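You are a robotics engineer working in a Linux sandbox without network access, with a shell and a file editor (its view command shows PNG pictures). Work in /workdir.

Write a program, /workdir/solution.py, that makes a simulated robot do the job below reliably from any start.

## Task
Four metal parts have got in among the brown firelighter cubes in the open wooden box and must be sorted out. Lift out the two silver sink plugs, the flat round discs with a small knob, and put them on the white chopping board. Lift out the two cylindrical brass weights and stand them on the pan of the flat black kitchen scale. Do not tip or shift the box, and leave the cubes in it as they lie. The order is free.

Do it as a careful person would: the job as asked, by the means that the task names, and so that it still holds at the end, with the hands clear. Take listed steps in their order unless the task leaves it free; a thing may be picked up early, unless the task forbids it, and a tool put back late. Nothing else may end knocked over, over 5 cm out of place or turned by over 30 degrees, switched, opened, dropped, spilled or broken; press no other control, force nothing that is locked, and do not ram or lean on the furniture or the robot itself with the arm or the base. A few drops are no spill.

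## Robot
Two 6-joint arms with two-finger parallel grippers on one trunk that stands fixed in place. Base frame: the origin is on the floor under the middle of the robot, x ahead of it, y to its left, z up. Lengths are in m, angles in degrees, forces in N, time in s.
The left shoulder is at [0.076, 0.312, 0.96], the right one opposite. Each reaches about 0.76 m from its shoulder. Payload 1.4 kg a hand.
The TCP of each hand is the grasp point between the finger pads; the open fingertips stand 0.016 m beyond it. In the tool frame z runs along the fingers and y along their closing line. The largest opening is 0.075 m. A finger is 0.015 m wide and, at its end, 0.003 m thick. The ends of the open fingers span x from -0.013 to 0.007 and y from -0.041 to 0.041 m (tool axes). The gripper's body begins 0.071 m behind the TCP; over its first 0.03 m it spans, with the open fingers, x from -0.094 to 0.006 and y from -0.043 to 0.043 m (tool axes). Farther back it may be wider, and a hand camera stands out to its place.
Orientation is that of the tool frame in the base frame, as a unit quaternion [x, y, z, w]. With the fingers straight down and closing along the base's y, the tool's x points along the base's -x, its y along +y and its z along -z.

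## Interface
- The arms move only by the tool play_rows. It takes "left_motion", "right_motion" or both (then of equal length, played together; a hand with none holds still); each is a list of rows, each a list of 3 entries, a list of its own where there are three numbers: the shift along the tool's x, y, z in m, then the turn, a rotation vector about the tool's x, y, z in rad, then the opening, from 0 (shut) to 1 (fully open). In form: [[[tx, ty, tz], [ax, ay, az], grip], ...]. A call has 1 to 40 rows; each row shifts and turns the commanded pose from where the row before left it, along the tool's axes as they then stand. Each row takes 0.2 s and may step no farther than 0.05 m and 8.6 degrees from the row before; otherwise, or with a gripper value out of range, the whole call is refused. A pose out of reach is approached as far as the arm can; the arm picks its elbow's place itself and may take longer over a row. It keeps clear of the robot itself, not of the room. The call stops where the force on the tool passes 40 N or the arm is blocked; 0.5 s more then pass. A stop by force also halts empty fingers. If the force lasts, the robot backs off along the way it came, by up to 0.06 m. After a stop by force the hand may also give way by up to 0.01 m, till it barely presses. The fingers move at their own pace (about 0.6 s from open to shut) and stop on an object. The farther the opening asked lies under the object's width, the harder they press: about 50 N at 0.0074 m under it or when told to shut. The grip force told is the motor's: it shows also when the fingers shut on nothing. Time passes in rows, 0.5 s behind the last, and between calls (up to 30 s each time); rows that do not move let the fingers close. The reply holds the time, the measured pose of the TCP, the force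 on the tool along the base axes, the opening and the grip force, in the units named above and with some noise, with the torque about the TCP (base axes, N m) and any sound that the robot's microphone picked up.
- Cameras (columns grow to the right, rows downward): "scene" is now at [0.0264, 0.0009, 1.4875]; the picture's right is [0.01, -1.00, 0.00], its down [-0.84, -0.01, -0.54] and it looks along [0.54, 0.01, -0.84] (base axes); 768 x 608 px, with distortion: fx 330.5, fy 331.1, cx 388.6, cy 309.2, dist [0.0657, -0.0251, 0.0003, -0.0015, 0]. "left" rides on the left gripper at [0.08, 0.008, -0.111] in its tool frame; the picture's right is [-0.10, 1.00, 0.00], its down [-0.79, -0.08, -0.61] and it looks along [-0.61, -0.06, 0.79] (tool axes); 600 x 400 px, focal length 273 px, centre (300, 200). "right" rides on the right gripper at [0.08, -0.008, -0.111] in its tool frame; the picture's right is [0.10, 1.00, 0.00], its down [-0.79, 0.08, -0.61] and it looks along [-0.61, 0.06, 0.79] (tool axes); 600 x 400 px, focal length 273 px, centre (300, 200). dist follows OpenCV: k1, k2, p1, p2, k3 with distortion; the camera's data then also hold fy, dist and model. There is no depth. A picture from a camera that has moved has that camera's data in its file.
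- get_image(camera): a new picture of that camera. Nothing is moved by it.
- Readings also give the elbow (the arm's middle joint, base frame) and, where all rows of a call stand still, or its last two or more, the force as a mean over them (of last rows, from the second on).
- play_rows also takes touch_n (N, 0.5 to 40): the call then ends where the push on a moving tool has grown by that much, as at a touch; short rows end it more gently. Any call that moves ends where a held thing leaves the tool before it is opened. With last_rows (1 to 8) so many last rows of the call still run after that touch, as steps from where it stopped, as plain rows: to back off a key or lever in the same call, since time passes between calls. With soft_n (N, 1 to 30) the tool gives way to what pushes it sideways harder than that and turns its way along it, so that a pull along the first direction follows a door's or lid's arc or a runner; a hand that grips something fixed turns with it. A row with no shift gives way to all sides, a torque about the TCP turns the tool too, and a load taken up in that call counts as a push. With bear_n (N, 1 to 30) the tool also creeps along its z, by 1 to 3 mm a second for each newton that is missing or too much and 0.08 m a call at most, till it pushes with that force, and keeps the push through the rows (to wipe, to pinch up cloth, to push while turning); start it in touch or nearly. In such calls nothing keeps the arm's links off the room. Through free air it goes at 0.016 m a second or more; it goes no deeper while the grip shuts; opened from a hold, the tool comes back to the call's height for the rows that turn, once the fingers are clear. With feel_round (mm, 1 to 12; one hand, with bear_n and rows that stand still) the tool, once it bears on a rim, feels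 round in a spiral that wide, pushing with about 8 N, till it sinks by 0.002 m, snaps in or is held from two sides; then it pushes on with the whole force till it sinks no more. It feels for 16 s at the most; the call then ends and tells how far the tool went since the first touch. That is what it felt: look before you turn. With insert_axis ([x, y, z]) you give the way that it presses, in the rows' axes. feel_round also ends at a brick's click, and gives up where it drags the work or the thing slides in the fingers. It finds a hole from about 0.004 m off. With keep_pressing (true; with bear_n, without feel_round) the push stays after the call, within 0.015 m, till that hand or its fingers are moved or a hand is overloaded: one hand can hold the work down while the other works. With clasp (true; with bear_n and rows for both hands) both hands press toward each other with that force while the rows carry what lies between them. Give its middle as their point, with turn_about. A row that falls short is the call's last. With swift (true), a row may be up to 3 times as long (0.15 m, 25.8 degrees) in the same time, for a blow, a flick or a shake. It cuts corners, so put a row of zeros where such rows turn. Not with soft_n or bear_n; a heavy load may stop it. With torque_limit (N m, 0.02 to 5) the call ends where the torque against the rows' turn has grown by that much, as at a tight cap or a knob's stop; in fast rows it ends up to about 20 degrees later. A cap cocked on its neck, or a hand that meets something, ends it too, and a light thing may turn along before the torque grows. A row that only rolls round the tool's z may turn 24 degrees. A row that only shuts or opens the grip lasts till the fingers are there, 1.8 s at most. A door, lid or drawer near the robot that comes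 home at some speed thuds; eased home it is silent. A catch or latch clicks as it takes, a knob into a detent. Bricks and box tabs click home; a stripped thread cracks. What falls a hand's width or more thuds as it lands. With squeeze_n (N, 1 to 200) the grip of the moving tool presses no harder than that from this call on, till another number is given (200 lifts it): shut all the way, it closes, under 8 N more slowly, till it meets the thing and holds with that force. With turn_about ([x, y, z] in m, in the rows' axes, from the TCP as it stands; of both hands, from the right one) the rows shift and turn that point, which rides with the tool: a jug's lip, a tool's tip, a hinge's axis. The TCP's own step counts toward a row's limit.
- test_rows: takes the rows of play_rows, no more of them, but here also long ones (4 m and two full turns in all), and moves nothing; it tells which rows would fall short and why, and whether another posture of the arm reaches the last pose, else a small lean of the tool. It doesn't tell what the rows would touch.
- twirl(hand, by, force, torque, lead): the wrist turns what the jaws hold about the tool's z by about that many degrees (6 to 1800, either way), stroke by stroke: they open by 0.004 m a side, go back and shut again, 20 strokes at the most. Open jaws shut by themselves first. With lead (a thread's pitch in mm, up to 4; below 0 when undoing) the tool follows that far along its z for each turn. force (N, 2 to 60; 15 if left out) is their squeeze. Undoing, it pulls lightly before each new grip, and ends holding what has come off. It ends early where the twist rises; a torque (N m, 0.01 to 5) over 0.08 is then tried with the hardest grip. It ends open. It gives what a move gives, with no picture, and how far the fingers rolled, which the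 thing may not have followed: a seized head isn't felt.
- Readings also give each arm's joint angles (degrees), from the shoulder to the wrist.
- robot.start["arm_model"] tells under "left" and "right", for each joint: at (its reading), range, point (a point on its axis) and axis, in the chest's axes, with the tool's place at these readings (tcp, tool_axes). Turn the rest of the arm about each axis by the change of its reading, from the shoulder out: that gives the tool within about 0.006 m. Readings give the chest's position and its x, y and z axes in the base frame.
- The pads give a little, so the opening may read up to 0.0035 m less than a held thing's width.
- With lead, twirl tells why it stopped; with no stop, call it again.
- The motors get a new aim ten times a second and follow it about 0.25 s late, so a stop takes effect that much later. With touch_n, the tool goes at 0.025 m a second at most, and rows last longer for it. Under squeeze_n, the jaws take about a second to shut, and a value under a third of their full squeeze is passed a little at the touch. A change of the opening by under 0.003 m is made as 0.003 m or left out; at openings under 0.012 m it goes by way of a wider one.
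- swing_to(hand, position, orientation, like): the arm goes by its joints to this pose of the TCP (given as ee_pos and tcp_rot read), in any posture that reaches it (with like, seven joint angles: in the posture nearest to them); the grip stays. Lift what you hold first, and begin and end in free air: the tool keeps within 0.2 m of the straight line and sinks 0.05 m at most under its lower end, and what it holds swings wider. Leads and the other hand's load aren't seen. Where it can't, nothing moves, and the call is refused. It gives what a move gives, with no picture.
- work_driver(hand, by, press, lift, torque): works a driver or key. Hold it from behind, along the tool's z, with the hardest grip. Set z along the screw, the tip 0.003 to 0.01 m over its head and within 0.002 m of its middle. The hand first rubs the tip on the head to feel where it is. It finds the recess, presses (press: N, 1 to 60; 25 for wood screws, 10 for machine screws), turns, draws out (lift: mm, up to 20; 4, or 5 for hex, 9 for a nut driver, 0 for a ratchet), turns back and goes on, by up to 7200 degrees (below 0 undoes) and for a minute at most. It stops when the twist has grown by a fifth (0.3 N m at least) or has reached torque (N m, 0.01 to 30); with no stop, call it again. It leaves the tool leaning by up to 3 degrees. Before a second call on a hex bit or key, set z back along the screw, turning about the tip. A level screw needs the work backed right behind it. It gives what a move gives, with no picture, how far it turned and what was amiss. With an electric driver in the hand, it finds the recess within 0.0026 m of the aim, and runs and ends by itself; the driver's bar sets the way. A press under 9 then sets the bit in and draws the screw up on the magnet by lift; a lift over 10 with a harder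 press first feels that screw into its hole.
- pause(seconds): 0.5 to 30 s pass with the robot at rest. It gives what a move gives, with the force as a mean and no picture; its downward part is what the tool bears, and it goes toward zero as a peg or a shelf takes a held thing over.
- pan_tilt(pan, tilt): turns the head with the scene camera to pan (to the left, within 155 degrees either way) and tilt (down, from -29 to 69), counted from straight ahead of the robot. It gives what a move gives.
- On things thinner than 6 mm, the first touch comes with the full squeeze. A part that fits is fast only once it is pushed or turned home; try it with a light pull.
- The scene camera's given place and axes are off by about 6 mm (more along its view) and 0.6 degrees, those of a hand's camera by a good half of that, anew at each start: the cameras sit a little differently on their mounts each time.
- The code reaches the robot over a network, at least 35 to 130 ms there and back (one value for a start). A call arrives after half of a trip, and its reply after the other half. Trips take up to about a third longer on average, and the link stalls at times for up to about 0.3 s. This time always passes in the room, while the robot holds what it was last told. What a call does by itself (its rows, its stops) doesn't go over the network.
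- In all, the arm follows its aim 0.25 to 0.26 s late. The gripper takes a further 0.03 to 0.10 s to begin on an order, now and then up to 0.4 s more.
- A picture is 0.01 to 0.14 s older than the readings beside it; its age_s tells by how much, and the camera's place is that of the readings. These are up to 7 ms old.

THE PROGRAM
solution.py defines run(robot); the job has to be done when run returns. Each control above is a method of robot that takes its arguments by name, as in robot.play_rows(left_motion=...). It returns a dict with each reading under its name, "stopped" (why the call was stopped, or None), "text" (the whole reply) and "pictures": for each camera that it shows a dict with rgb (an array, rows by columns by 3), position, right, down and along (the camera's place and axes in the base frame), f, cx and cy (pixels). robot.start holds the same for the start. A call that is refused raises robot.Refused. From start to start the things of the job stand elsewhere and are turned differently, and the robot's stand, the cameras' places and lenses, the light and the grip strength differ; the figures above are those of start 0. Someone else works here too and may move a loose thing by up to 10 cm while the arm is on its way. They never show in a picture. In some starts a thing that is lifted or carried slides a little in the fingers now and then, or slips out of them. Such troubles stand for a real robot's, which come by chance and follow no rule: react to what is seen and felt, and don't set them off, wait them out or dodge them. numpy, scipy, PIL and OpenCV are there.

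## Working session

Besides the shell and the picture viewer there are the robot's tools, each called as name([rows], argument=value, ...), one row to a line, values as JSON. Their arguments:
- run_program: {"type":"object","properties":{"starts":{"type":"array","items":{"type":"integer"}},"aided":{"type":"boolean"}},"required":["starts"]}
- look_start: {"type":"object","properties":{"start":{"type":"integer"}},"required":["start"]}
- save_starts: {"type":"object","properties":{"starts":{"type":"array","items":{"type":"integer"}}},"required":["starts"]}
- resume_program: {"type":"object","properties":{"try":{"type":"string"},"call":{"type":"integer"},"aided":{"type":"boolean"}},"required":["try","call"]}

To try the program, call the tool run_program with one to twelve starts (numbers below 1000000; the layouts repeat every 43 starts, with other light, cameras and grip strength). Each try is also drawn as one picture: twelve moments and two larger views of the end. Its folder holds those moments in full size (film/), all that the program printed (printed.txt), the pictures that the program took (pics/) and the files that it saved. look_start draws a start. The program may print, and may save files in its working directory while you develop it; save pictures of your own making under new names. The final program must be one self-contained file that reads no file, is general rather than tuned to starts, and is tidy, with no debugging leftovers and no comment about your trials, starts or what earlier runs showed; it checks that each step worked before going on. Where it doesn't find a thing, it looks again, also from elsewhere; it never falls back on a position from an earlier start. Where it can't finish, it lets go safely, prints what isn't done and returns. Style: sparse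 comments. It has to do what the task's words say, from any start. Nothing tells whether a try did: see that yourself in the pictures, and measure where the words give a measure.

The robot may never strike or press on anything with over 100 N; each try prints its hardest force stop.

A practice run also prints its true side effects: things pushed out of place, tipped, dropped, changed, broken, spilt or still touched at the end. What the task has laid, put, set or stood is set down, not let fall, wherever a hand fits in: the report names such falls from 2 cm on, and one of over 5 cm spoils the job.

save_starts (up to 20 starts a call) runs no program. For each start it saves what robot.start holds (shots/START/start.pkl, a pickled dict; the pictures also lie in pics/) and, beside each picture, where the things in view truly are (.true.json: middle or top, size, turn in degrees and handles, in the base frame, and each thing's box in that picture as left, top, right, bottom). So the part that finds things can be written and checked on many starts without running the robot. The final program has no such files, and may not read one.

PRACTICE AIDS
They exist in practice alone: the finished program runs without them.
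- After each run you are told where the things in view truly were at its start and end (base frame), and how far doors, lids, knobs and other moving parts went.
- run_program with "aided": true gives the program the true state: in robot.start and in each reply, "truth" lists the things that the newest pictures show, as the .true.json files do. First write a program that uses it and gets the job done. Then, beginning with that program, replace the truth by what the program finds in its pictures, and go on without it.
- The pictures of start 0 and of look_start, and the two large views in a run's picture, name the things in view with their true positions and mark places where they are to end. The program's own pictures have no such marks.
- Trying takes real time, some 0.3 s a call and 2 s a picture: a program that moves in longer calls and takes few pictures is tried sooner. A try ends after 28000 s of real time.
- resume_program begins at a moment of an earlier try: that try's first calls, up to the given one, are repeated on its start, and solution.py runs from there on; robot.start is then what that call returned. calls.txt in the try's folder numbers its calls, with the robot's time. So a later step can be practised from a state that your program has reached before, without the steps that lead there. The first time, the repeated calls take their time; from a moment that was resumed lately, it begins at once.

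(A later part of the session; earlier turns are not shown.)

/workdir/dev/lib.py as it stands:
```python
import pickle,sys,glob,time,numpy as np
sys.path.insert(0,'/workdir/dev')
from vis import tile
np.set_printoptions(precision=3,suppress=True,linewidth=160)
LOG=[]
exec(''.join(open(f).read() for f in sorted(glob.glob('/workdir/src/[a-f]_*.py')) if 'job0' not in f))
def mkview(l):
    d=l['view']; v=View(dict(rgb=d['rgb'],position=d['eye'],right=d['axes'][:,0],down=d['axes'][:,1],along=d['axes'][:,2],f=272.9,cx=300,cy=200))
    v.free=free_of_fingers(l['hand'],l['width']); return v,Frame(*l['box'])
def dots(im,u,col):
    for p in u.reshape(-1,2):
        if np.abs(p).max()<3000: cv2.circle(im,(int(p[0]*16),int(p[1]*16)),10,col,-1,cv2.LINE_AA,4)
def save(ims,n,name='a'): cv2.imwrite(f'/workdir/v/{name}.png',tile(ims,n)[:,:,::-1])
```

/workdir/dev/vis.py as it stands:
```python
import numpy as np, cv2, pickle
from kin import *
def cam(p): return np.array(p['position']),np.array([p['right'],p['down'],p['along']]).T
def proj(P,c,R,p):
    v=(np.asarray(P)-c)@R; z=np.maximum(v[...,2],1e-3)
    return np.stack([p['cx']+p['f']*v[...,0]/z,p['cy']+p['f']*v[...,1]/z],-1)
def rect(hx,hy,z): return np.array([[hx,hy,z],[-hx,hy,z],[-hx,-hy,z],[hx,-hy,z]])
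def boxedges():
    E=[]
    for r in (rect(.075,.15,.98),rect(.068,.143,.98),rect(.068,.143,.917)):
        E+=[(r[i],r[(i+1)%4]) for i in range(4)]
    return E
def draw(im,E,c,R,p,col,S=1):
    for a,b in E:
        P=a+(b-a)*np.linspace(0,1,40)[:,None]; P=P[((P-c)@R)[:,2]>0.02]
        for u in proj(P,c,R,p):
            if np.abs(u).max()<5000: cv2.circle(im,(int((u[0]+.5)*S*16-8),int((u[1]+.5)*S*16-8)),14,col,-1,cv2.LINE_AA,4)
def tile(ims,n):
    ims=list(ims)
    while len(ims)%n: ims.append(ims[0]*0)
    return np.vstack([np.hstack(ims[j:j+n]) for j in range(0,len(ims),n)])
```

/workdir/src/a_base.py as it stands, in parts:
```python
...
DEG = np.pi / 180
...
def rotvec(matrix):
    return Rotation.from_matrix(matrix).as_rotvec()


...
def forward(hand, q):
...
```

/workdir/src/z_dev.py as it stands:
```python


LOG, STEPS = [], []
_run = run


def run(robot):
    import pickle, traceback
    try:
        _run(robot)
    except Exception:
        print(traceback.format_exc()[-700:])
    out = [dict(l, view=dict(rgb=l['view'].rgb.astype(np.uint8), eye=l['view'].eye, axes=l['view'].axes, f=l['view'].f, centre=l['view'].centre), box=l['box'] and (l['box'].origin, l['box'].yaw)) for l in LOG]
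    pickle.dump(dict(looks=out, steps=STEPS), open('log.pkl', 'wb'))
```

run_program(starts=[31], aided=true)

```text
start 31: the program ran to its end; ended at 400 s after 330 calls; force stops 0; side effects: none; picture: runs/015_start31/film.png
truly, at the start (base frame, m): plug middle [0.47, 0.238, 0.93], turned 90.0 degrees; chopping board top [0.613, -0.169, 0.919], turned 94.0 degrees; plug middle [0.51, 0.042, 0.93], turned 90.0 degrees; two hundred gram weight middle [0.49, 0.11, 0.94], turned 90.0 degrees; kitchen scale pan top [0.68, 0.122, 0.928], turned 180.0 degrees; hundred gram weight middle [0.49, 0.17, 0.935], turned 90.0 degrees; firelighter cube middle [0.535, 0.24, 0.926], turned 90.0 degrees; firelighter cube middle [0.445, 0.11, 0.926], turned 90.0 degrees; kindling box middle [0.49, 0.14, 0.945], turned -180.0 degrees; firelighter cube middle [0.535, 0.17, 0.926], turned 90.0 degrees; kitchen scale tare button middle [0.625, 0.226, 0.929], slid to -0.0 (shut 0.0, open 0.002); kitchen scale middle [0.68, 0.14, 0.919], turned 180.0 degrees
truly, at the end (base frame, m): plug middle [0.618, -0.17, 0.932], turned 68.0 degrees; chopping board top [0.613, -0.169, 0.919], turned 94.0 degrees; plug middle [0.506, -0.111, 0.932], turned 76.0 degrees; two hundred gram weight middle [0.647, 0.094, 0.951], turned 87.0 degrees; kitchen scale pan top [0.68, 0.122, 0.928], turned -180.0 degrees; hundred gram weight middle [0.648, 0.154, 0.946], turned 85.0 degrees; firelighter cube middle [0.535, 0.24, 0.926], turned 90.0 degrees; kindling box middle [0.49, 0.14, 0.945], turned -180.0 degrees; firelighter cube middle [0.445, 0.11, 0.926], turned 90.0 degrees; firelighter cube middle [0.535, 0.17, 0.926], turned 90.0 degrees; kitchen scale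 tare button middle [0.625, 0.226, 0.929], slid to -0.0 (shut 0.0, open 0.002)
truly, parts that move: kitchen scale tare button slides from 0 (shut) to 2 (open) mm: -0 at the start, -0 to -0 on the way, -0 at the end; island chest top drawer slides from 0 (shut) to 440 (open) mm: 0 at the start, 0 to 0 on the way, 0 at the end
look left 4 1.0 209 2.5 [0.5 6.2 0.9] [ -0.3   3.7 -11.9]
look left 1 0.97 192 1.9 [ 0.5  0.1 -0. ] [-0.5  2.2 -0.1]
look left 1 0.97 182 1.2 [ 0.1  0.1 -0.1] [1.8 2.  0.5]
look right 1 0.99 228 1.5 [ 1.4  2.2 -2. ] [-1.5 -3.2  0.3]
look right 1 0.98 230 2.2 [0.2 0.  0.2] [-0.5  1.8  0.8]
look right 1 0.99 245 1.0 [-0.   0.2 -0. ] [-1.2 -0.2 -1.2]
found plug [-20.  98.] 0.36
found plug [ 19.5 -98. ] 0.32
found large weight [  0.  -29.5] 0.34
found small weight [-1.  30.5] 0.26
look left 1 0.95 165 2.3 [ 0.2 -0.4 -0. ] [3.8 1.1 0.6]
inspect small weight [ 0.5 -0.5  0. ] 0.28
pick left 40 11.7 11
look left 1 0.97 116 2.0 [-0.   0.1  0. ] [ 0.7 -2.2 -1.6]
grip [ 0.6 -0.6 -1.1] 0.023 [ 0.5 -0.7 -1.3]
put left 40 23.9 10 [0.65  0.151 0.928]
touch [ 1.6 -0.5 -0.8] -8.8
look left 1 0.97 176 1.3 [0.2 0.  0.1] [-0.2  1.1  0.7]
inspect plug [ 1.5 -0.5  0. ] 0.33
pick left 40 10.8 11
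look left 1 0.96 67 0.4 [ 0.1 -0.  -0. ] [-0.   0.1 -0.3]
grip [ 0.  -0.1  0.4] 0.019 [ 0.  -0.5  2.2]
put left 40 11.4 11 [ 0.508 -0.12   0.919]
touch [-0.  -0.8  3.5] -1.0
look left 1 0.95 211 0.9 [-0.1  0.   0.2] [0.6 0.3 0.7]
inspect large weight [-1.  0.  0.] 0.26
pick left 40 11.0 11
look left 1 0.93 98 1.2 [ 0.2 -0.   0. ] [ 1.   0.6 -0.7]
grip [-0.4 -0.8  0.2] 0.0296 [ 0.1 -0.5 -0. ]
put left 42 16.9 10 [0.65  0.091 0.928]
touch [1.1 0.7 1.6] -19.7
look left 1 0.93 211 1.6 [-0.3  0.  -0. ] [-1.5 -1.1  0.3]
inspect plug [0. 0. 0.] 0.32
pick left 24 11.2 11
look left 4 0.69 77 0.4 [ 0.  -0.  -0.1] [-0.3  0.1 -0.1]
grip [0.7 0.2 0.1] 0.0192 [0.8 0.2 0.5]
put left 24 10.9 11 [0.511 0.038 0.917]
touch [ 0.8 -0.4  0.6] 6.7
look right 1 0.97 217 1.3 [-0.2  0.  -0. ] [ 0.8 -2.   0.6]
inspect plug [-1.  3.  0.] 0.31
pick right 44 13.1 11
look right 1 0.88 65 1.9 [ 0.6 -0.3 -0.1] [0.5 2.5 1.3]
grip [0.2 0.6 0.1] 0.0197 [0.7 0.3 0.1]
put right 44 35.4 10 [ 0.614 -0.171  0.919]
touch [1.5 1.2 5.2] 0.1
```

View /workdir/runs/015_start31/film.png

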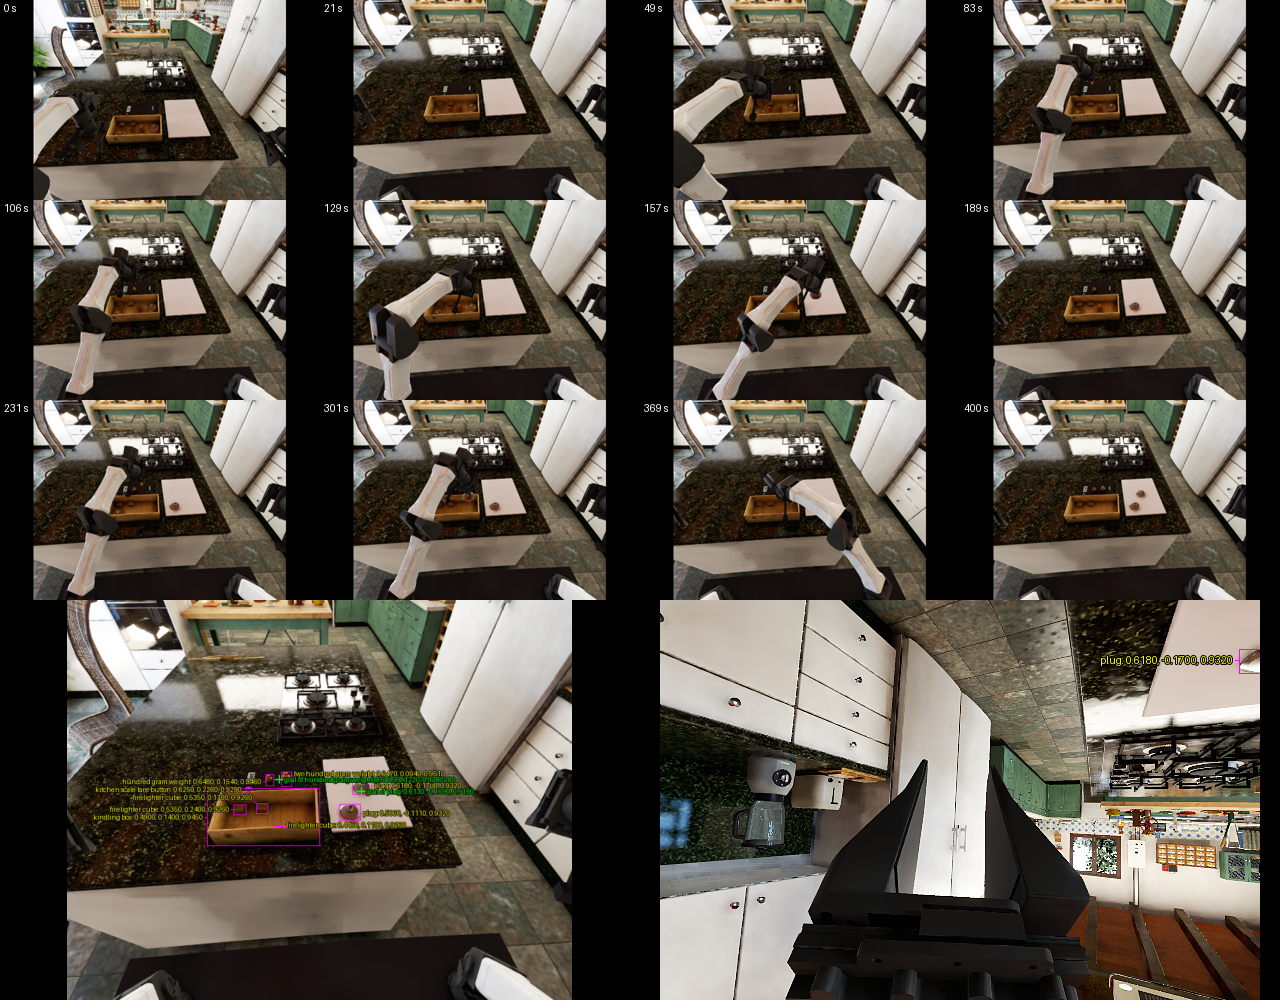

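```bash
cd /workdir/dev; ls ../src; cat > t22.py <<'E'
from lib import *
S=pickle.load(open(f'/workdir/runs/{sys.argv[1]}/log.pkl','rb'))['steps']
np.set_printoptions(precision=1,suppress=True,linewidth=160)
for h,q,c,r,miss,held in S[int(sys.argv[2]):int(sys.argv[3])]:
    p=forward(h,r); print(h[0],'H' if held else ' ',round(p[0][2]*1000),'miss',miss*1000,'rot',rotvec(p[1]@forward(h,q)[1].T)/DEG,'cmd-read',(c-r)/DEG,'push',round((p[0][2]-forward(h,c)[0][2])*1000))
E
python t22.py 015_start31 0 50
```

```text
a_base.py
b_see.py
c_parts.py
d_arm.py
e_plan.py
f_job.py
mk.sh
z_dev.py
l   1053 miss [-0.3 -1.2  3.7] rot [-0.1 -0.4  0.4] cmd-read [-0.4 -0.2 -0.2 -0.2 -0.6 -0.5] push -3
l   1053 miss [0.1 0.1 2.9] rot [-0.1 -0.2 -0.4] cmd-read [-0.2 -0.1  0.1 -0.4 -0.3 -0.1] push 0
l   1052 miss [ 1.  -0.3  0.8] rot [-0.1 -0.1 -0.2] cmd-read [-0.1 -0.1  0.3 -0.3 -0.   0. ] push 0
l   1038 miss [ 0.6 -0.5 -1.3] rot [-0.   0.1 -0. ] cmd-read [-0.1 -0.4  0.3 -0.2  0.   0. ] push -1
l   1026 miss [ 0.1  0.9 -1.4] rot [ 0.   0.4 -0. ] cmd-read [ 0.1 -0.6  0.4 -0.4  0.3  0.1] push -2
l   1016 miss [-0.4  0.4  0.4] rot [ 0.1  0.2 -0. ] cmd-read [ 0.1 -0.6  0.7 -0.8  0.3  0.2] push -2
l   1004 miss [-0.4  0.3  0.4] rot [-0.1 -0.3 -0. ] cmd-read [ 0.1 -0.3  0.3 -0.5  0.3  0.2] push -2
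l   996 miss [-0.3 -0.6  4.7] rot [-0.1 -0.5 -0. ] cmd-read [-0.   0.2  0.5 -0.7  0.2  0.2] push 3
l   984 miss [-0.2 -0.6  2.9] rot [-0.2 -0.6  0. ] cmd-read [-0.1  0.8  0.1 -0.2  0.1  0.1] push 6
l   970 miss [-0.1  0.7 -2.9] rot [-0.1  0.2  0.1] cmd-read [ 0.   0.6 -0.2  0.1  0.3  0.1] push 3
l   970 miss [ 1.3 -0.7  2.8] rot [ 0.  -0.2  0.1] cmd-read [-0.1  0.6  0.4 -0.3  0.1  0. ] push 6
l   962 miss [-1.3  0.5 -1.5] rot [0.1 0.2 0.3] cmd-read [-0.2  0.6  0.1 -0.3 -0.2 -0.2] push 5
l   959 miss [-0.6  0.7 -1.3] rot [0.1 0.3 0. ] cmd-read [-0.1  0.5  0.2 -0.6 -0.1 -0.2] push 3
l   958 miss [-0.6  0.3 -1.9] rot [ 0.1  0.5 -0. ] cmd-read [-0.   0.2  0.3 -0.9 -0.1 -0.2] push 1
l   960 miss [ 1.2 -1.  -0.3] rot [-0.  -0.2 -0. ] cmd-read [-0.1 -0.   0.4 -0.6 -0.1 -0.2] push 1
l   959 miss [ 0.6 -0.6 -1.1] rot [-0. -0. -0.] cmd-read [-0.2 -0.2  0.3 -0.3 -0.1 -0.2] push 0
l H 960 miss [ 0.9  0.5 -3.6] rot [0.  0.1 0.1] cmd-read [-0.1 -0.6  0.   0.3 -0.1 -0.2] push -4
l H 960 miss [-4.1  1.8 -7. ] rot [ 0.4  1.3 -0. ] cmd-read [-0.  -1.  -0.5 -0.2 -0.  -0.1] push -11
l H 970 miss [-2.2  0.1 -2.9] rot [ 0.2  0.7 -0.1] cmd-read [-0.1 -1.2 -0.6 -0.6  0.  -0.1] push -14
l H 980 miss [-1.   0.2 -0.7] rot [0.1 0.1 0. ] cmd-read [-0.1 -1.1 -0.8 -0.6 -0.  -0.1] push -15
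l H 991 miss [ 1.   0.1 -0.3] rot [-0.1 -0.4 -0. ] cmd-read [-0.  -1.  -1.2  0.1  0.  -0. ] push -15
l H 1004 miss [-1.  -0.2  1.3] rot [ 0.1  0.2 -0.1] cmd-read [-0.1 -1.  -0.9 -0.5 -0.   0. ] push -14
l H 1015 miss [0.8 0.3 0.1] rot [-0.   0.1 -0. ] cmd-read [-0.  -1.2 -0.6 -0.7  0.1  0.1] push -14
l H 1027 miss [ 0.2 -0.5 -0.1] rot [0.1 0.1 0. ] cmd-read [-0.1 -1.3 -0.3 -0.8  0.   0.1] push -14
l H 1040 miss [0.4 0.3 0.4] rot [-0.1 -0.4  0.1] cmd-read [-0.1 -1.  -0.8 -0.3 -0.   0.1] push -14
l H 1053 miss [-0.8  1.2  2. ] rot [-0.  -0.2 -0. ] cmd-read [ 0.1 -0.7 -0.8 -0.4  0.1  0.2] push -12
l H 1055 miss [-0.9 -0.2  3.3] rot [-0.1 -0.3 -0.2] cmd-read [ 0.1 -0.3 -0.6 -0.7  0.3  0.3] push -8
l H 1066 miss [-3.2 -1.2 12.1] rot [-0.4 -0.9  0.2] cmd-read [-0.2  0.3 -0.9 -0.4 -0.2 -0.4] push -5
l H 1056 miss [ 0.  -0.7  2.6] rot [ 0.  -0.3 -0.3] cmd-read [-0.3  0.4 -0.6 -0.5 -0.  -0.2] push -2
l H 1033 miss [ 0.5  0.7 -8.5] rot [ 0.3  0.8 -0.1] cmd-read [-0.2 -0.3 -1.  -0.3  0.   0. ] push -11
l H 1023 miss [ 0.5  0.4 -6.1] rot [ 0.3  0.7 -0.1] cmd-read [-0.1 -1.2 -0.4 -0.7  0.   0.2] push -17
l H 1031 miss [-0.9  0.2 13.8] rot [-0.5 -1.5 -0.1] cmd-read [-0.1  0.6 -1.1 -0.2  0.2  0.2] push -3
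l H 995 miss [ 0.8  0.  -9.6] rot [ 0.2  1.  -0.1] cmd-read [-0.1 -0.7 -0.5 -0.5  0.3  0.3] push -12
l H 988 miss [-1.3 -0.1 -6.6] rot [0.2 1.2 0. ] cmd-read [-0.1 -1.9  0.6 -1.8  0.3  0.2] push -19
l H 989 miss [0.4 0.4 1.4] rot [ 0.  -0.4  0.3] cmd-read [-0.1 -1.5  0.1 -1.3 -0.   0. ] push -18
l H 983 miss [0.8 0.4 1.3] rot [ 0.  -0.4  0.3] cmd-read [-0.2 -1.3 -0.1 -1.  -0.3 -0.1] push -17
l H 977 miss [ 0.1 -0.5 -0.1] rot [ 0.1 -0.   0. ] cmd-read [-0.2 -1.4 -0.  -1.  -0.5 -0.1] push -17
l H 974 miss [-0.7 -0.1 -0.1] rot [ 0.   0.1 -0.1] cmd-read [-0.2 -1.3 -0.1 -1.1 -0.4 -0.1] push -17
l H 974 miss [ 0.1 -0.3  2.6] rot [-0.  -0.1 -0.1] cmd-read [-0.2 -1.3  0.3 -1.4 -0.3  0. ] push -14
l H 974 miss [ 1.6 -0.5  5.2] rot [-0.2 -1.   0.1] cmd-read [-0.3 -0.6 -0.1 -0.6 -0.4 -0.1] push -9
l   988 miss [ 0.9 -0.5 10.5] rot [-0.4 -1.3  0.1] cmd-read [-0.3  0.6 -0.5 -0.  -0.5 -0.2] push 2
l   985 miss [ 1.1 -0.1  3.1] rot [-0.3 -0.7  0.1] cmd-read [-0.3  1.2 -1.3  0.9 -0.4 -0.2] push 5
l   986 miss [ 0.8 -0.2 -0.8] rot [-0.1  0.1 -0. ] cmd-read [-0.2  0.7 -0.7  0.6 -0.2 -0.3] push 5
l   997 miss [ 0.6 -0.1  1.6] rot [ 0.  -0.1  0. ] cmd-read [-0.2  0.6 -0.1  0.3 -0.3 -0.3] push 6
l   1004 miss [-1.   0.6 -1.6] rot [-0.   0.2 -0. ] cmd-read [-0.2  0.8 -0.8  0.5 -0.2 -0.3] push 5
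l   1018 miss [0.2 0.6 1. ] rot [0.1 0.1 0. ] cmd-read [-0.1  0.3  0.5 -0.3 -0.2 -0.2] push 6
l   1015 miss [  0.3   0.5 -14.1] rot [ 0.3  1.5 -0.1] cmd-read [ 0.  -0.9  0.2 -0.3 -0.  -0.2] push -9
l   1044 miss [-0.8 -0.   2. ] rot [ 0.  -0.2 -0. ] cmd-read [-0.  -0.5 -0.2 -0.2 -0.1 -0.2] push -7
l   1067 miss [ 0.2  0.3 12.7] rot [-0.4 -1.4 -0. ] cmd-read [ 0.   0.3  0.7 -0.3  0.  -0.1] push 6
l   1064 miss [-2.5 -0.1  8.2] rot [-0.7 -0.8  0.1] cmd-read [-0.2  0.7 -0.8  0.1 -0.1 -0.3] push 1
```

```bash
cd /workdir/src; wc -l *; cat mk.sh; cat a_base.py b_see.py
```

```text
  158 a_base.py
  255 b_see.py
  110 c_parts.py
  208 d_arm.py
  196 e_plan.py
  149 f_job.py
    5 mk.sh
   14 z_dev.py
 1095 total
#!/bin/bash
cd /workdir/src
if [ "$1" = final ]; then cat [a-f]_*.py | grep -v '# DEV$' > ../solution.py
else cat [a-f]_*.py z_dev.py | grep -v 'print("mount"\|print("box"\|print("board"\|print("scale"' > ../solution.py; fi
cd ..; python -c "import solution"
"""Sorts two sink plugs and two brass weights out of a box of firelighters.

The head camera finds the box, the board and the scale. The box also serves as the
target on which each hand camera calibrates its arm and finds the parts.
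"""
from dataclasses import dataclass
from functools import partial

import cv2
import numpy as np
from scipy.spatial.transform import Rotation

DEG = np.pi / 180
UP = np.array([0.0, 0.0, 1.0])

COUNTER = 0.91
FLOOR, CUBE_TOP, RIM = COUNTER + 0.007, COUNTER + 0.025, COUNTER + 0.07
BOARD_TOP, SCALE_TOP = COUNTER + 0.009, COUNTER + 0.018
BOX, WALL = np.array([0.075, 0.15]), 0.007
BOARD, SCALE = np.array([0.125, 0.175]), np.array([0.085, 0.11])
PAN, PAN_MIDDLE = np.array([0.073, 0.07]), np.array([0.0, 0.018, 0.0])


@dataclass(frozen=True)
class Kind:
    name: str
    goal: str
    radius: float
    shoulder: float
    knob: float
    knob_low: float
    height: float
    grips: tuple  # height of the pads' middle, width there, cost
    slack: float  # how far it may lean as it is set down


PLUG = Kind("plug", "board", 0.034, 0.008, 0.010, 0.0195, 0.026, ((0.0232, 0.020, 0),), 20 * DEG)
HEAVY = Kind("large weight", "scale", 0.0155, 0.029, 0.0098, 0.0375, 0.045, ((0.025, 0.031, 0), (0.044, 0.0196, 3)), 12 * DEG)
LIGHT = Kind("small weight", "scale", 0.012, 0.0225, 0.0077, 0.030, 0.036, ((0.0195, 0.024, 0), (0.037, 0.0154, 3)), 12 * DEG)


@dataclass(eq=False)
class Part:
    kind: Kind
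    foot: np.ndarray = None
    failures: int = 0


class Trouble(Exception):
    """A step did not work as planned."""


# ---------------------------------------------------------------- geometry

def about(axis, angle):
    i, j = (axis + 1) % 3, (axis + 2) % 3
    R = np.zeros(np.shape(angle) + (3, 3))
    R[..., axis, axis] = 1
    R[..., i, i] = R[..., j, j] = np.cos(angle)
    R[..., j, i], R[..., i, j] = np.sin(angle), -np.sin(angle)
    return R


rx, ry, rz = (partial(about, axis) for axis in range(3))


def rot(vector):
    return cv2.Rodrigues(np.asarray(vector, float))[0]


def rotvec(matrix):
    return Rotation.from_matrix(matrix).as_rotvec()


def unit(v):
    return v / (np.linalg.norm(v, axis=-1, keepdims=True) + 1e-12)


def grid(*axes):
    return np.stack(np.meshgrid(*axes, indexing="ij"), -1).reshape(-1, len(axes))


def outside(local, half):
    """Signed distance from a centred rectangle."""
    x, y = np.abs(local[..., 0]) - half[0], np.abs(local[..., 1]) - half[1]
    return np.hypot(np.maximum(x, 0), np.maximum(y, 0)) + np.minimum(np.maximum(x, y), 0)


class Frame:
    """Place and heading of a thing on the counter; heights stay absolute."""

    def __init__(self, xy, yaw):
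        self.origin, self.yaw, self.axes = np.array([xy[0], xy[1], 0.0]), yaw, rz(yaw)

    def world(self, points):
        return points @ self.axes.T + self.origin

    def local(self, points):
        return (points - self.origin) @ self.axes

    def shift_from(self, other):
        return np.linalg.norm(self.origin - other.origin) + 0.15 * abs(np.sin(self.yaw - other.yaw))


# ---------------------------------------------------------------- kinematics

SIDE = {"left": 1, "right": -1}
UPPER, FORE, FORE_BEND = 0.264, np.hypot(0.245, 0.06), np.arctan2(0.06, 0.245)
SHOULDER, WRIST, TCP = 0.02, 0.074, np.array([0.044, 0.0, 0.1663])
LEVEL = ry(90 * DEG)
LOWEST = np.array([-140, -80, 28, -83, 8, -112]) * DEG
HIGHEST = np.array([140, 110, 165, 83, 172, 112]) * DEG


def arm_base(hand):
    return np.array([0.06, 0.3 * SIDE[hand], 0.96])


def tool(heading, tilt, roll=0.0):
    """Tool axes for fingers tilted from straight down toward a heading."""
    return rz(heading) @ ry(np.pi / 2 - tilt) @ rx(roll) @ LEVEL


def forward(hand, q):
    s = SIDE[hand]
    R = rz(-s * q[0])
    p = arm_base(hand) + SHOULDER * R[:, 0]
    for angle, link in ((q[1], (0, 0, UPPER)), (q[2] - np.pi / 2, (0.245, 0, 0.06)), (q[3], (WRIST, 0, 0))):
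        R = R @ ry(angle)
        p = p + R @ link
    R = R @ rz(s * (q[4] - np.pi / 2)) @ rx(-s * q[5]) @ LEVEL
    return p + R @ TCP, R


def inverse(hand, p, R):
    """Joint angles for poses; the elbow comes out straight for those too far."""
    s = SIDE[hand]
    w = p - R @ TCP - arm_base(hand)
    swing = np.arctan2(w[..., 1], w[..., 0])
    M = rz(-swing) @ R
    yaw, pitch = np.arcsin(M[..., 1, 2].clip(-1, 1)), np.arctan2(-M[..., 2, 2], M[..., 0, 2])
    N = rz(-yaw) @ ry(-pitch) @ M
    u = np.hypot(w[..., 0], w[..., 1]) - SHOULDER - WRIST * np.cos(pitch)
    v = w[..., 2] + WRIST * np.sin(pitch)
    d = np.hypot(u, v).clip(0.05, UPPER + FORE - 1e-6)
    lift = np.arctan2(u, v) - np.arccos((UPPER**2 + d * d - FORE**2) / (2 * UPPER * d))
    elbow = np.pi + FORE_BEND - np.arccos((UPPER**2 + FORE**2 - d * d) / (2 * UPPER * FORE))
    return np.stack([-s * swing, lift, elbow, pitch - lift - elbow + np.pi / 2,
                     np.pi / 2 + s * yaw, -s * np.arctan2(N[..., 2, 1], N[..., 1, 1])], -1)


def camera_mount(hand):
    s = SIDE[hand]
    right, along = unit(np.array([-0.0978 * s, 0.9952, 0])), np.array([-0.6091, -0.0598 * s, 0.7908])
    along = unit(along - right * (right @ along))
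    return np.array([0.0804, 0.0079 * s, -0.1108 - 0.0004 * s]), np.array([right, np.cross(along, right), along]).T


# ---------------------------------------------------------------- pictures

def sample(image, pixels):
    shape = pixels.shape[:-1]
    n = int(np.prod(shape))
    table = np.zeros((n // 1024 * 1024 + 1024, 2), np.float32)
    table[:n] = pixels.reshape(-1, 2).clip(-9, 9999)
    values = cv2.remap(image, table.reshape(-1, 1024, 2), None, cv2.INTER_LINEAR)
    return values.reshape((-1,) + image.shape[2:])[:n].reshape(shape + image.shape[2:])


def blur(image, sigma):
    return cv2.GaussianBlur(image, (0, 0), sigma)


class View:
    """An undistorted picture and its camera's pose."""

    def __init__(self, picture):
        self.rgb = picture["rgb"].astype(np.float32)
        self.eye = np.array(picture["position"], float)
        u, _, vt = np.linalg.svd(np.array([picture[k] for k in ("right", "down", "along")], float).T)
        self.axes = u @ vt
        self.f, self.centre = picture["f"], np.array([picture["cx"], picture["cy"]], float)
        if "dist" in picture:
            ideal = np.array([[self.f, 0, self.centre[0]], [0, self.f, self.centre[1]], [0, 0, 1]])
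            real = ideal.copy()
            real[1, 1] = picture.get("fy", self.f)
            maps = cv2.initUndistortRectifyMap(real, np.array(picture["dist"], float), None, ideal,
                                               self.rgb.shape[1::-1], cv2.CV_32FC1)
            self.rgb = cv2.remap(self.rgb, *maps, cv2.INTER_CUBIC).clip(0, 255)
        self.free = np.zeros(self.rgb.shape[:2], np.float32)
        self.free[2:-2, 2:-2] = 1
        r, g, b = cv2.split(blur(self.rgb, 0.8))
        self.wood = np.clip((r - b - 10) / (0.25 * r + 12), 0, 1) * np.clip((r - g) / (0.08 * r + 3), 0, 1)
        self.light = np.log(blur(self.rgb, 0.6).mean(2) + 10)
        self.tensor = None

    def pixels(self, points):
        v = (points - self.eye) @ self.axes
        return self.centre + self.f * v[..., :2] / np.maximum(v[..., 2:], 1e-3)

    def normals(self, points, along):
        u = self.pixels(points)
        t = unit(self.pixels(points + 1e-4 * along) - u)
        return u, np.stack([-t[..., 1], t[..., 0]], -1)


# ---------------------------------------------------------------- box, board and scale

def search(feature, score, period):
    """Best Frame for a score made of a feature's means over rectangles, seen from above."""
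    middle, yaws = np.array([0.6, 0.0]), np.arange(0, period, 4) * DEG
    for step, reach, slack in ((0.005, 0.9, 0.65), (0.0015, 0.27, 0.015)):
        g = np.arange(-round(reach / step), round(reach / step) + 1) * step
        plane = grid(g, g).reshape(len(g), len(g), 2)
        above = feature(middle + plane)
        allowed = (np.linalg.norm(plane, axis=2) < slack)
        best = (-np.inf, None)
        for yaw in yaws:
            turn = cv2.getRotationMatrix2D((len(g) // 2, len(g) // 2), -yaw / DEG, 1)
            turned = cv2.warpAffine(above, turn, above.shape[:2])

            def mean(x, y, hx, hy):
                size = (2 * int(hy / step) + 1, 2 * int(hx / step) + 1)
                return np.roll(cv2.blur(turned, size), (-round(x / step), -round(y / step)), (0, 1))

            xy = middle + plane @ rz(yaw)[:2, :2].T
            values = np.where(allowed & (np.abs(xy[..., 0] - 0.6) < 0.35), score(mean), -np.inf)
            k = np.unravel_index(values.argmax(), values.shape)
            if values[k] > best[0]:
                best = (values[k], Frame(xy[k], yaw))
        if best[1] is None:
            break
        middle, yaws = best[1].origin[:2], best[1].yaw + np.arange(-3, 3.1, 0.75) * DEG
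    return best


def at_height(view, image, xy, z):
    return sample(image, view.pixels(np.dstack([xy, np.full(xy.shape[:2], z)])))


def side_steps(mean, half, band):
    """How much a feature rises into a rectangle across each of its sides."""
    hx, hy = half
    return np.array([mean(s * (hx - band), 0, band, hy) - mean(s * (hx + band), 0, band, hy) for s in (-1, 1)]
                    + [mean(0, s * (hy - band), hx, band) - mean(0, s * (hy + band), hx, band) for s in (-1, 1)])


def find_box(view, camera_spread):
    """The box, and the turn and shift of the camera that its known shape asks for."""
    def feature(xy):
        return np.minimum(at_height(view, view.wood, xy, RIM), at_height(view, view.wood, xy, COUNTER))

    value, box = search(feature, lambda mean: mean(0, 0, *BOX) + side_steps(mean, BOX, 0.01).mean(0), 180)
    if value < 1.0:
        return None, None
    pivot = box.origin + RIM * UP
    A = np.eye(6)
    A[3:, :3] = np.cross(np.eye(3), pivot - view.eye).T
    box_spread = np.diag(np.array([1e-4, 1e-4, 5 * DEG, 0.03, 0.03, 1e-4]) ** 2)
    spread = A @ camera_spread @ A.T + box_spread
    x, _, share, _ = fit_box(view, box, pivot, spread, (6, 4, 3, 3))
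    print("box", round(float(value), 2), round(share, 2))  # DEV
    if share < 0.65:
        return None, None
    y = np.linalg.solve(spread, x)
    moved = box_spread @ y
    return Frame(pivot - moved[3:], box.yaw - moved[2]), camera_spread @ A.T @ y


def find_board(view):
    white = np.log(blur(view.rgb, 0.7).min(2) + 25)

    def score(mean):
        steps = np.clip(side_steps(mean, BOARD, 0.008), -1, 1.5)
        return steps.mean(0) + steps.min(0) + mean(0, 0, *BOARD) - np.log(255)

    value, board = search(lambda xy: at_height(view, white, xy, BOARD_TOP), score, 180)
    print("board", round(float(value), 2))  # DEV
    return board if value > 0.3 else None


def find_scale(view):
    pale = np.log(blur(view.rgb, 0.6)[..., 1:].min(2) + 20)

    def score(mean):
        pan = mean(*PAN_MIDDLE[:2], 0.04, 0.06)
        around = [mean(0, -0.062, 0.032, 0.007), mean(0, -0.106, 0.032, 0.004),
                  mean(0.039, -0.0855, 0.005, 0.013), mean(-0.039, -0.0855, 0.005, 0.013)]
        display = mean(0, -0.0855, 0.031, 0.013) - np.maximum(np.max(around, 0), pan)
        beside = np.maximum(mean(0, 0.077, 0.03, 0.005), mean(0, 0.103, 0.03, 0.005))
        logo = mean(0, 0.09, 0.022, 0.004) - np.maximum(beside, pan)
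        return np.minimum(display, 2 * logo) + 0.5 * (display + logo)

    value, scale = search(lambda xy: at_height(view, pale, xy, SCALE_TOP), score, 360)
    print("scale", round(float(value), 2))  # DEV
    return scale if value > 0.7 else None


FOOT, SKYLINE, LIP, CORNER = range(4)


def box_edges(box, eye):
    """Points on the box's visible rounded edges, with directions, wood sides and kinds."""
    eye, half, radius = box.local(eye), np.array([0.0746, 0.15]), 0.0028
    rows = []

    def add(a, za, b, zb, inward, kind):
        a, b = np.r_[a, za], np.r_[b, zb]
        n = round(np.linalg.norm(b - a) / 0.005)
        side = unit(np.cross(b - a, a - eye))
        side *= np.sign(side @ inward)
        points = a + (b - a) * np.linspace(0.08, 0.92, n)[:, None] - radius * side
        rows.append(np.hstack([points, np.tile(np.r_[unit(b - a), side, kind], (n, 1))]))

    corners = np.array([[1, 1], [-1, 1], [-1, -1], [1, -1]])
    faces = (corners + np.roll(corners, -1, 0)) / 2
    beyond = faces @ eye[:2] - np.abs(faces) @ BOX
    outer, inner = half - radius, half - 0.0074 + radius
    low, high = COUNTER + radius - 0.0004, RIM - radius + 0.0003
    for i, face in enumerate(faces):
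        a, b = corners[i], corners[(i + 1) % 4]
        if beyond[i] > 0:
            add(a * outer, low, b * outer, low, np.r_[-face, 1], FOOT)
        else:
            add(a * outer, high, b * outer, high, np.r_[-face, -1], SKYLINE)
        if beyond[i] > -WALL:
            add(a * inner, high, b * inner, high, np.r_[face, -1], LIP)
        if (beyond[i] > 0) != (beyond[i - 1] > 0):
            add(a * outer, COUNTER, a * outer, RIM, np.r_[-a, 0], CORNER)
    e = np.vstack(rows)
    return box.world(e[:, :3]), e[:, 3:6] @ box.axes.T, e[:, 6:9] @ box.axes.T, e[:, 9]


def edges_in_view(view, box):
    points, along, inward, kinds = box_edges(box, view.eye)
    u, n = view.normals(points, along)
    n *= np.sign(((view.pixels(points + 1e-4 * inward) - u) * n).sum(1))[:, None]
    ahead = (points - view.eye) @ view.axes[:, 2] > 0.03
    return points[ahead], u[ahead], n[ahead], kinds[ahead]


def measure_edges(view, u, n, kinds, reach):
    """Offset along each normal to the likeliest box edge, and the trust in it."""
    s = np.arange(-reach - 4, reach + 4.01, 0.5)
    t = np.stack([-n[:, 1], n[:, 0]], 1)
    pixels = u[:, None, None] + s[:, None, None] * n[:, None, None] + np.array([[-2], [0], [2]]) * t[:, None, None]
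    wood, colour, light, free = (sample(im, pixels).mean(2) for im in (view.wood, view.rgb, view.light, view.free))
    k = np.arange(8, len(s) - 8)

    def band(profile, first, last):
        return np.mean([profile[:, k + m] for m in range(first, last + 1)], 0)

    slope = np.linalg.norm(colour[:, 2:] - colour[:, :-2], axis=2)
    sharp = np.sqrt(slope[:, k - 1] / (np.linalg.norm(colour[:, k], axis=2) + 40))
    into_wood = np.clip(band(wood, 3, 8) - band(wood, -8, -3), 0, 1)
    onto_lip = np.clip(2 * (band(light, 2, 4) - band(light, -4, -2)), 0, 1) * band(wood, 2, 5)
    value = np.where((kinds == LIP)[:, None], onto_lip, into_wood) * sharp
    value *= (band(free, -7, 7) > 0.99) * np.exp(-0.5 * (s[k] / reach) ** 2)
    window = k[value.argmax(1)][:, None] + np.arange(-4, 5)
    peak = np.take_along_axis(slope, window - 1, 1)
    peak = np.clip(peak - 0.5 * peak.max(1, keepdims=True), 0, None) + 1e-9
    top = value.max(1)
    return (s[window] * peak).sum(1) / peak.sum(1), np.clip(top / 0.15, 0, 1) * (top > 0.03)


def likely_turns(view, box, count):
    """Turns of the camera that lay the box's outline on the wood in the picture."""
    _, u, n, kinds = edges_in_view(view, box)
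    u, n = u[kinds != LIP], n[kinds != LIP]
    rays = np.c_[(u - view.centre) / view.f, np.ones(len(u))]
    angles = np.arange(-8, 8.1, 0.8)
    turns = grid(angles, angles, np.arange(-6, 7, 3)) * DEG
    v = np.einsum("kji,nj->kni", Rotation.from_rotvec(turns).as_matrix(), rays)
    u = view.centre + view.f * v[..., :2] / v[..., 2:]
    wood = blur(view.wood, 2)
    free = sample(view.free, u + 5 * n) * sample(view.free, u - 5 * n)
    value = ((sample(wood, u + 5 * n) - sample(wood, u - 5 * n) - 0.1) * free).sum(1)
    for _ in range(count):
        best = turns[value.argmax()]
        value[np.linalg.norm(turns - best, axis=1) < 2.9 * DEG] = -np.inf
        yield view.axes @ best


def fit_box(view, box, pivot, spread, reaches, start=np.zeros(6)):
    """Turn about the pivot and shift that fit the camera to the box; the view is left as it was.

    Also gives the fit's information matrix, and the share and number of edge points that agree.
    """
    eye, axes, prior, x = view.eye, view.axes, np.linalg.inv(spread), start

    def place():
        view.axes, view.eye = rot(x[:3]) @ axes, pivot + rot(x[:3]) @ (eye - pivot) + x[3:]

    for reach in reaches:
        place()
        points, u, n, kinds = edges_in_view(view, box)
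        offset, trust = measure_edges(view, u, n, kinds, reach)
        target, seen = u + offset[:, None] * n, sample(view.free, u) > 0.99
        for _ in range(5):
            place()
            u = view.pixels(points)
            miss = ((target - u) * n).sum(1)
            depth = np.maximum((points - view.eye) @ view.axes[:, 2:], 0.02)
            g = np.c_[view.f * n, -((u - view.centre) * n).sum(1)] / depth @ view.axes.T
            J = -np.c_[np.cross(points - pivot - x[3:], g), g]
            weight = trust * np.where(kinds == FOOT, 0.4, 1) / (1 + (miss / (0.2 * reach)) ** 2) ** 2 / 4
            information = J.T @ (weight[:, None] * J)
            x = x + np.linalg.solve(information + prior, J.T @ (weight * miss) - prior @ x)
    view.eye, view.axes = eye, axes
    agreeing = ((np.abs(miss) < 1.3) & (trust > 0.1)).sum()
    return x, information, agreeing / max(1, seen.sum()), agreeing
```

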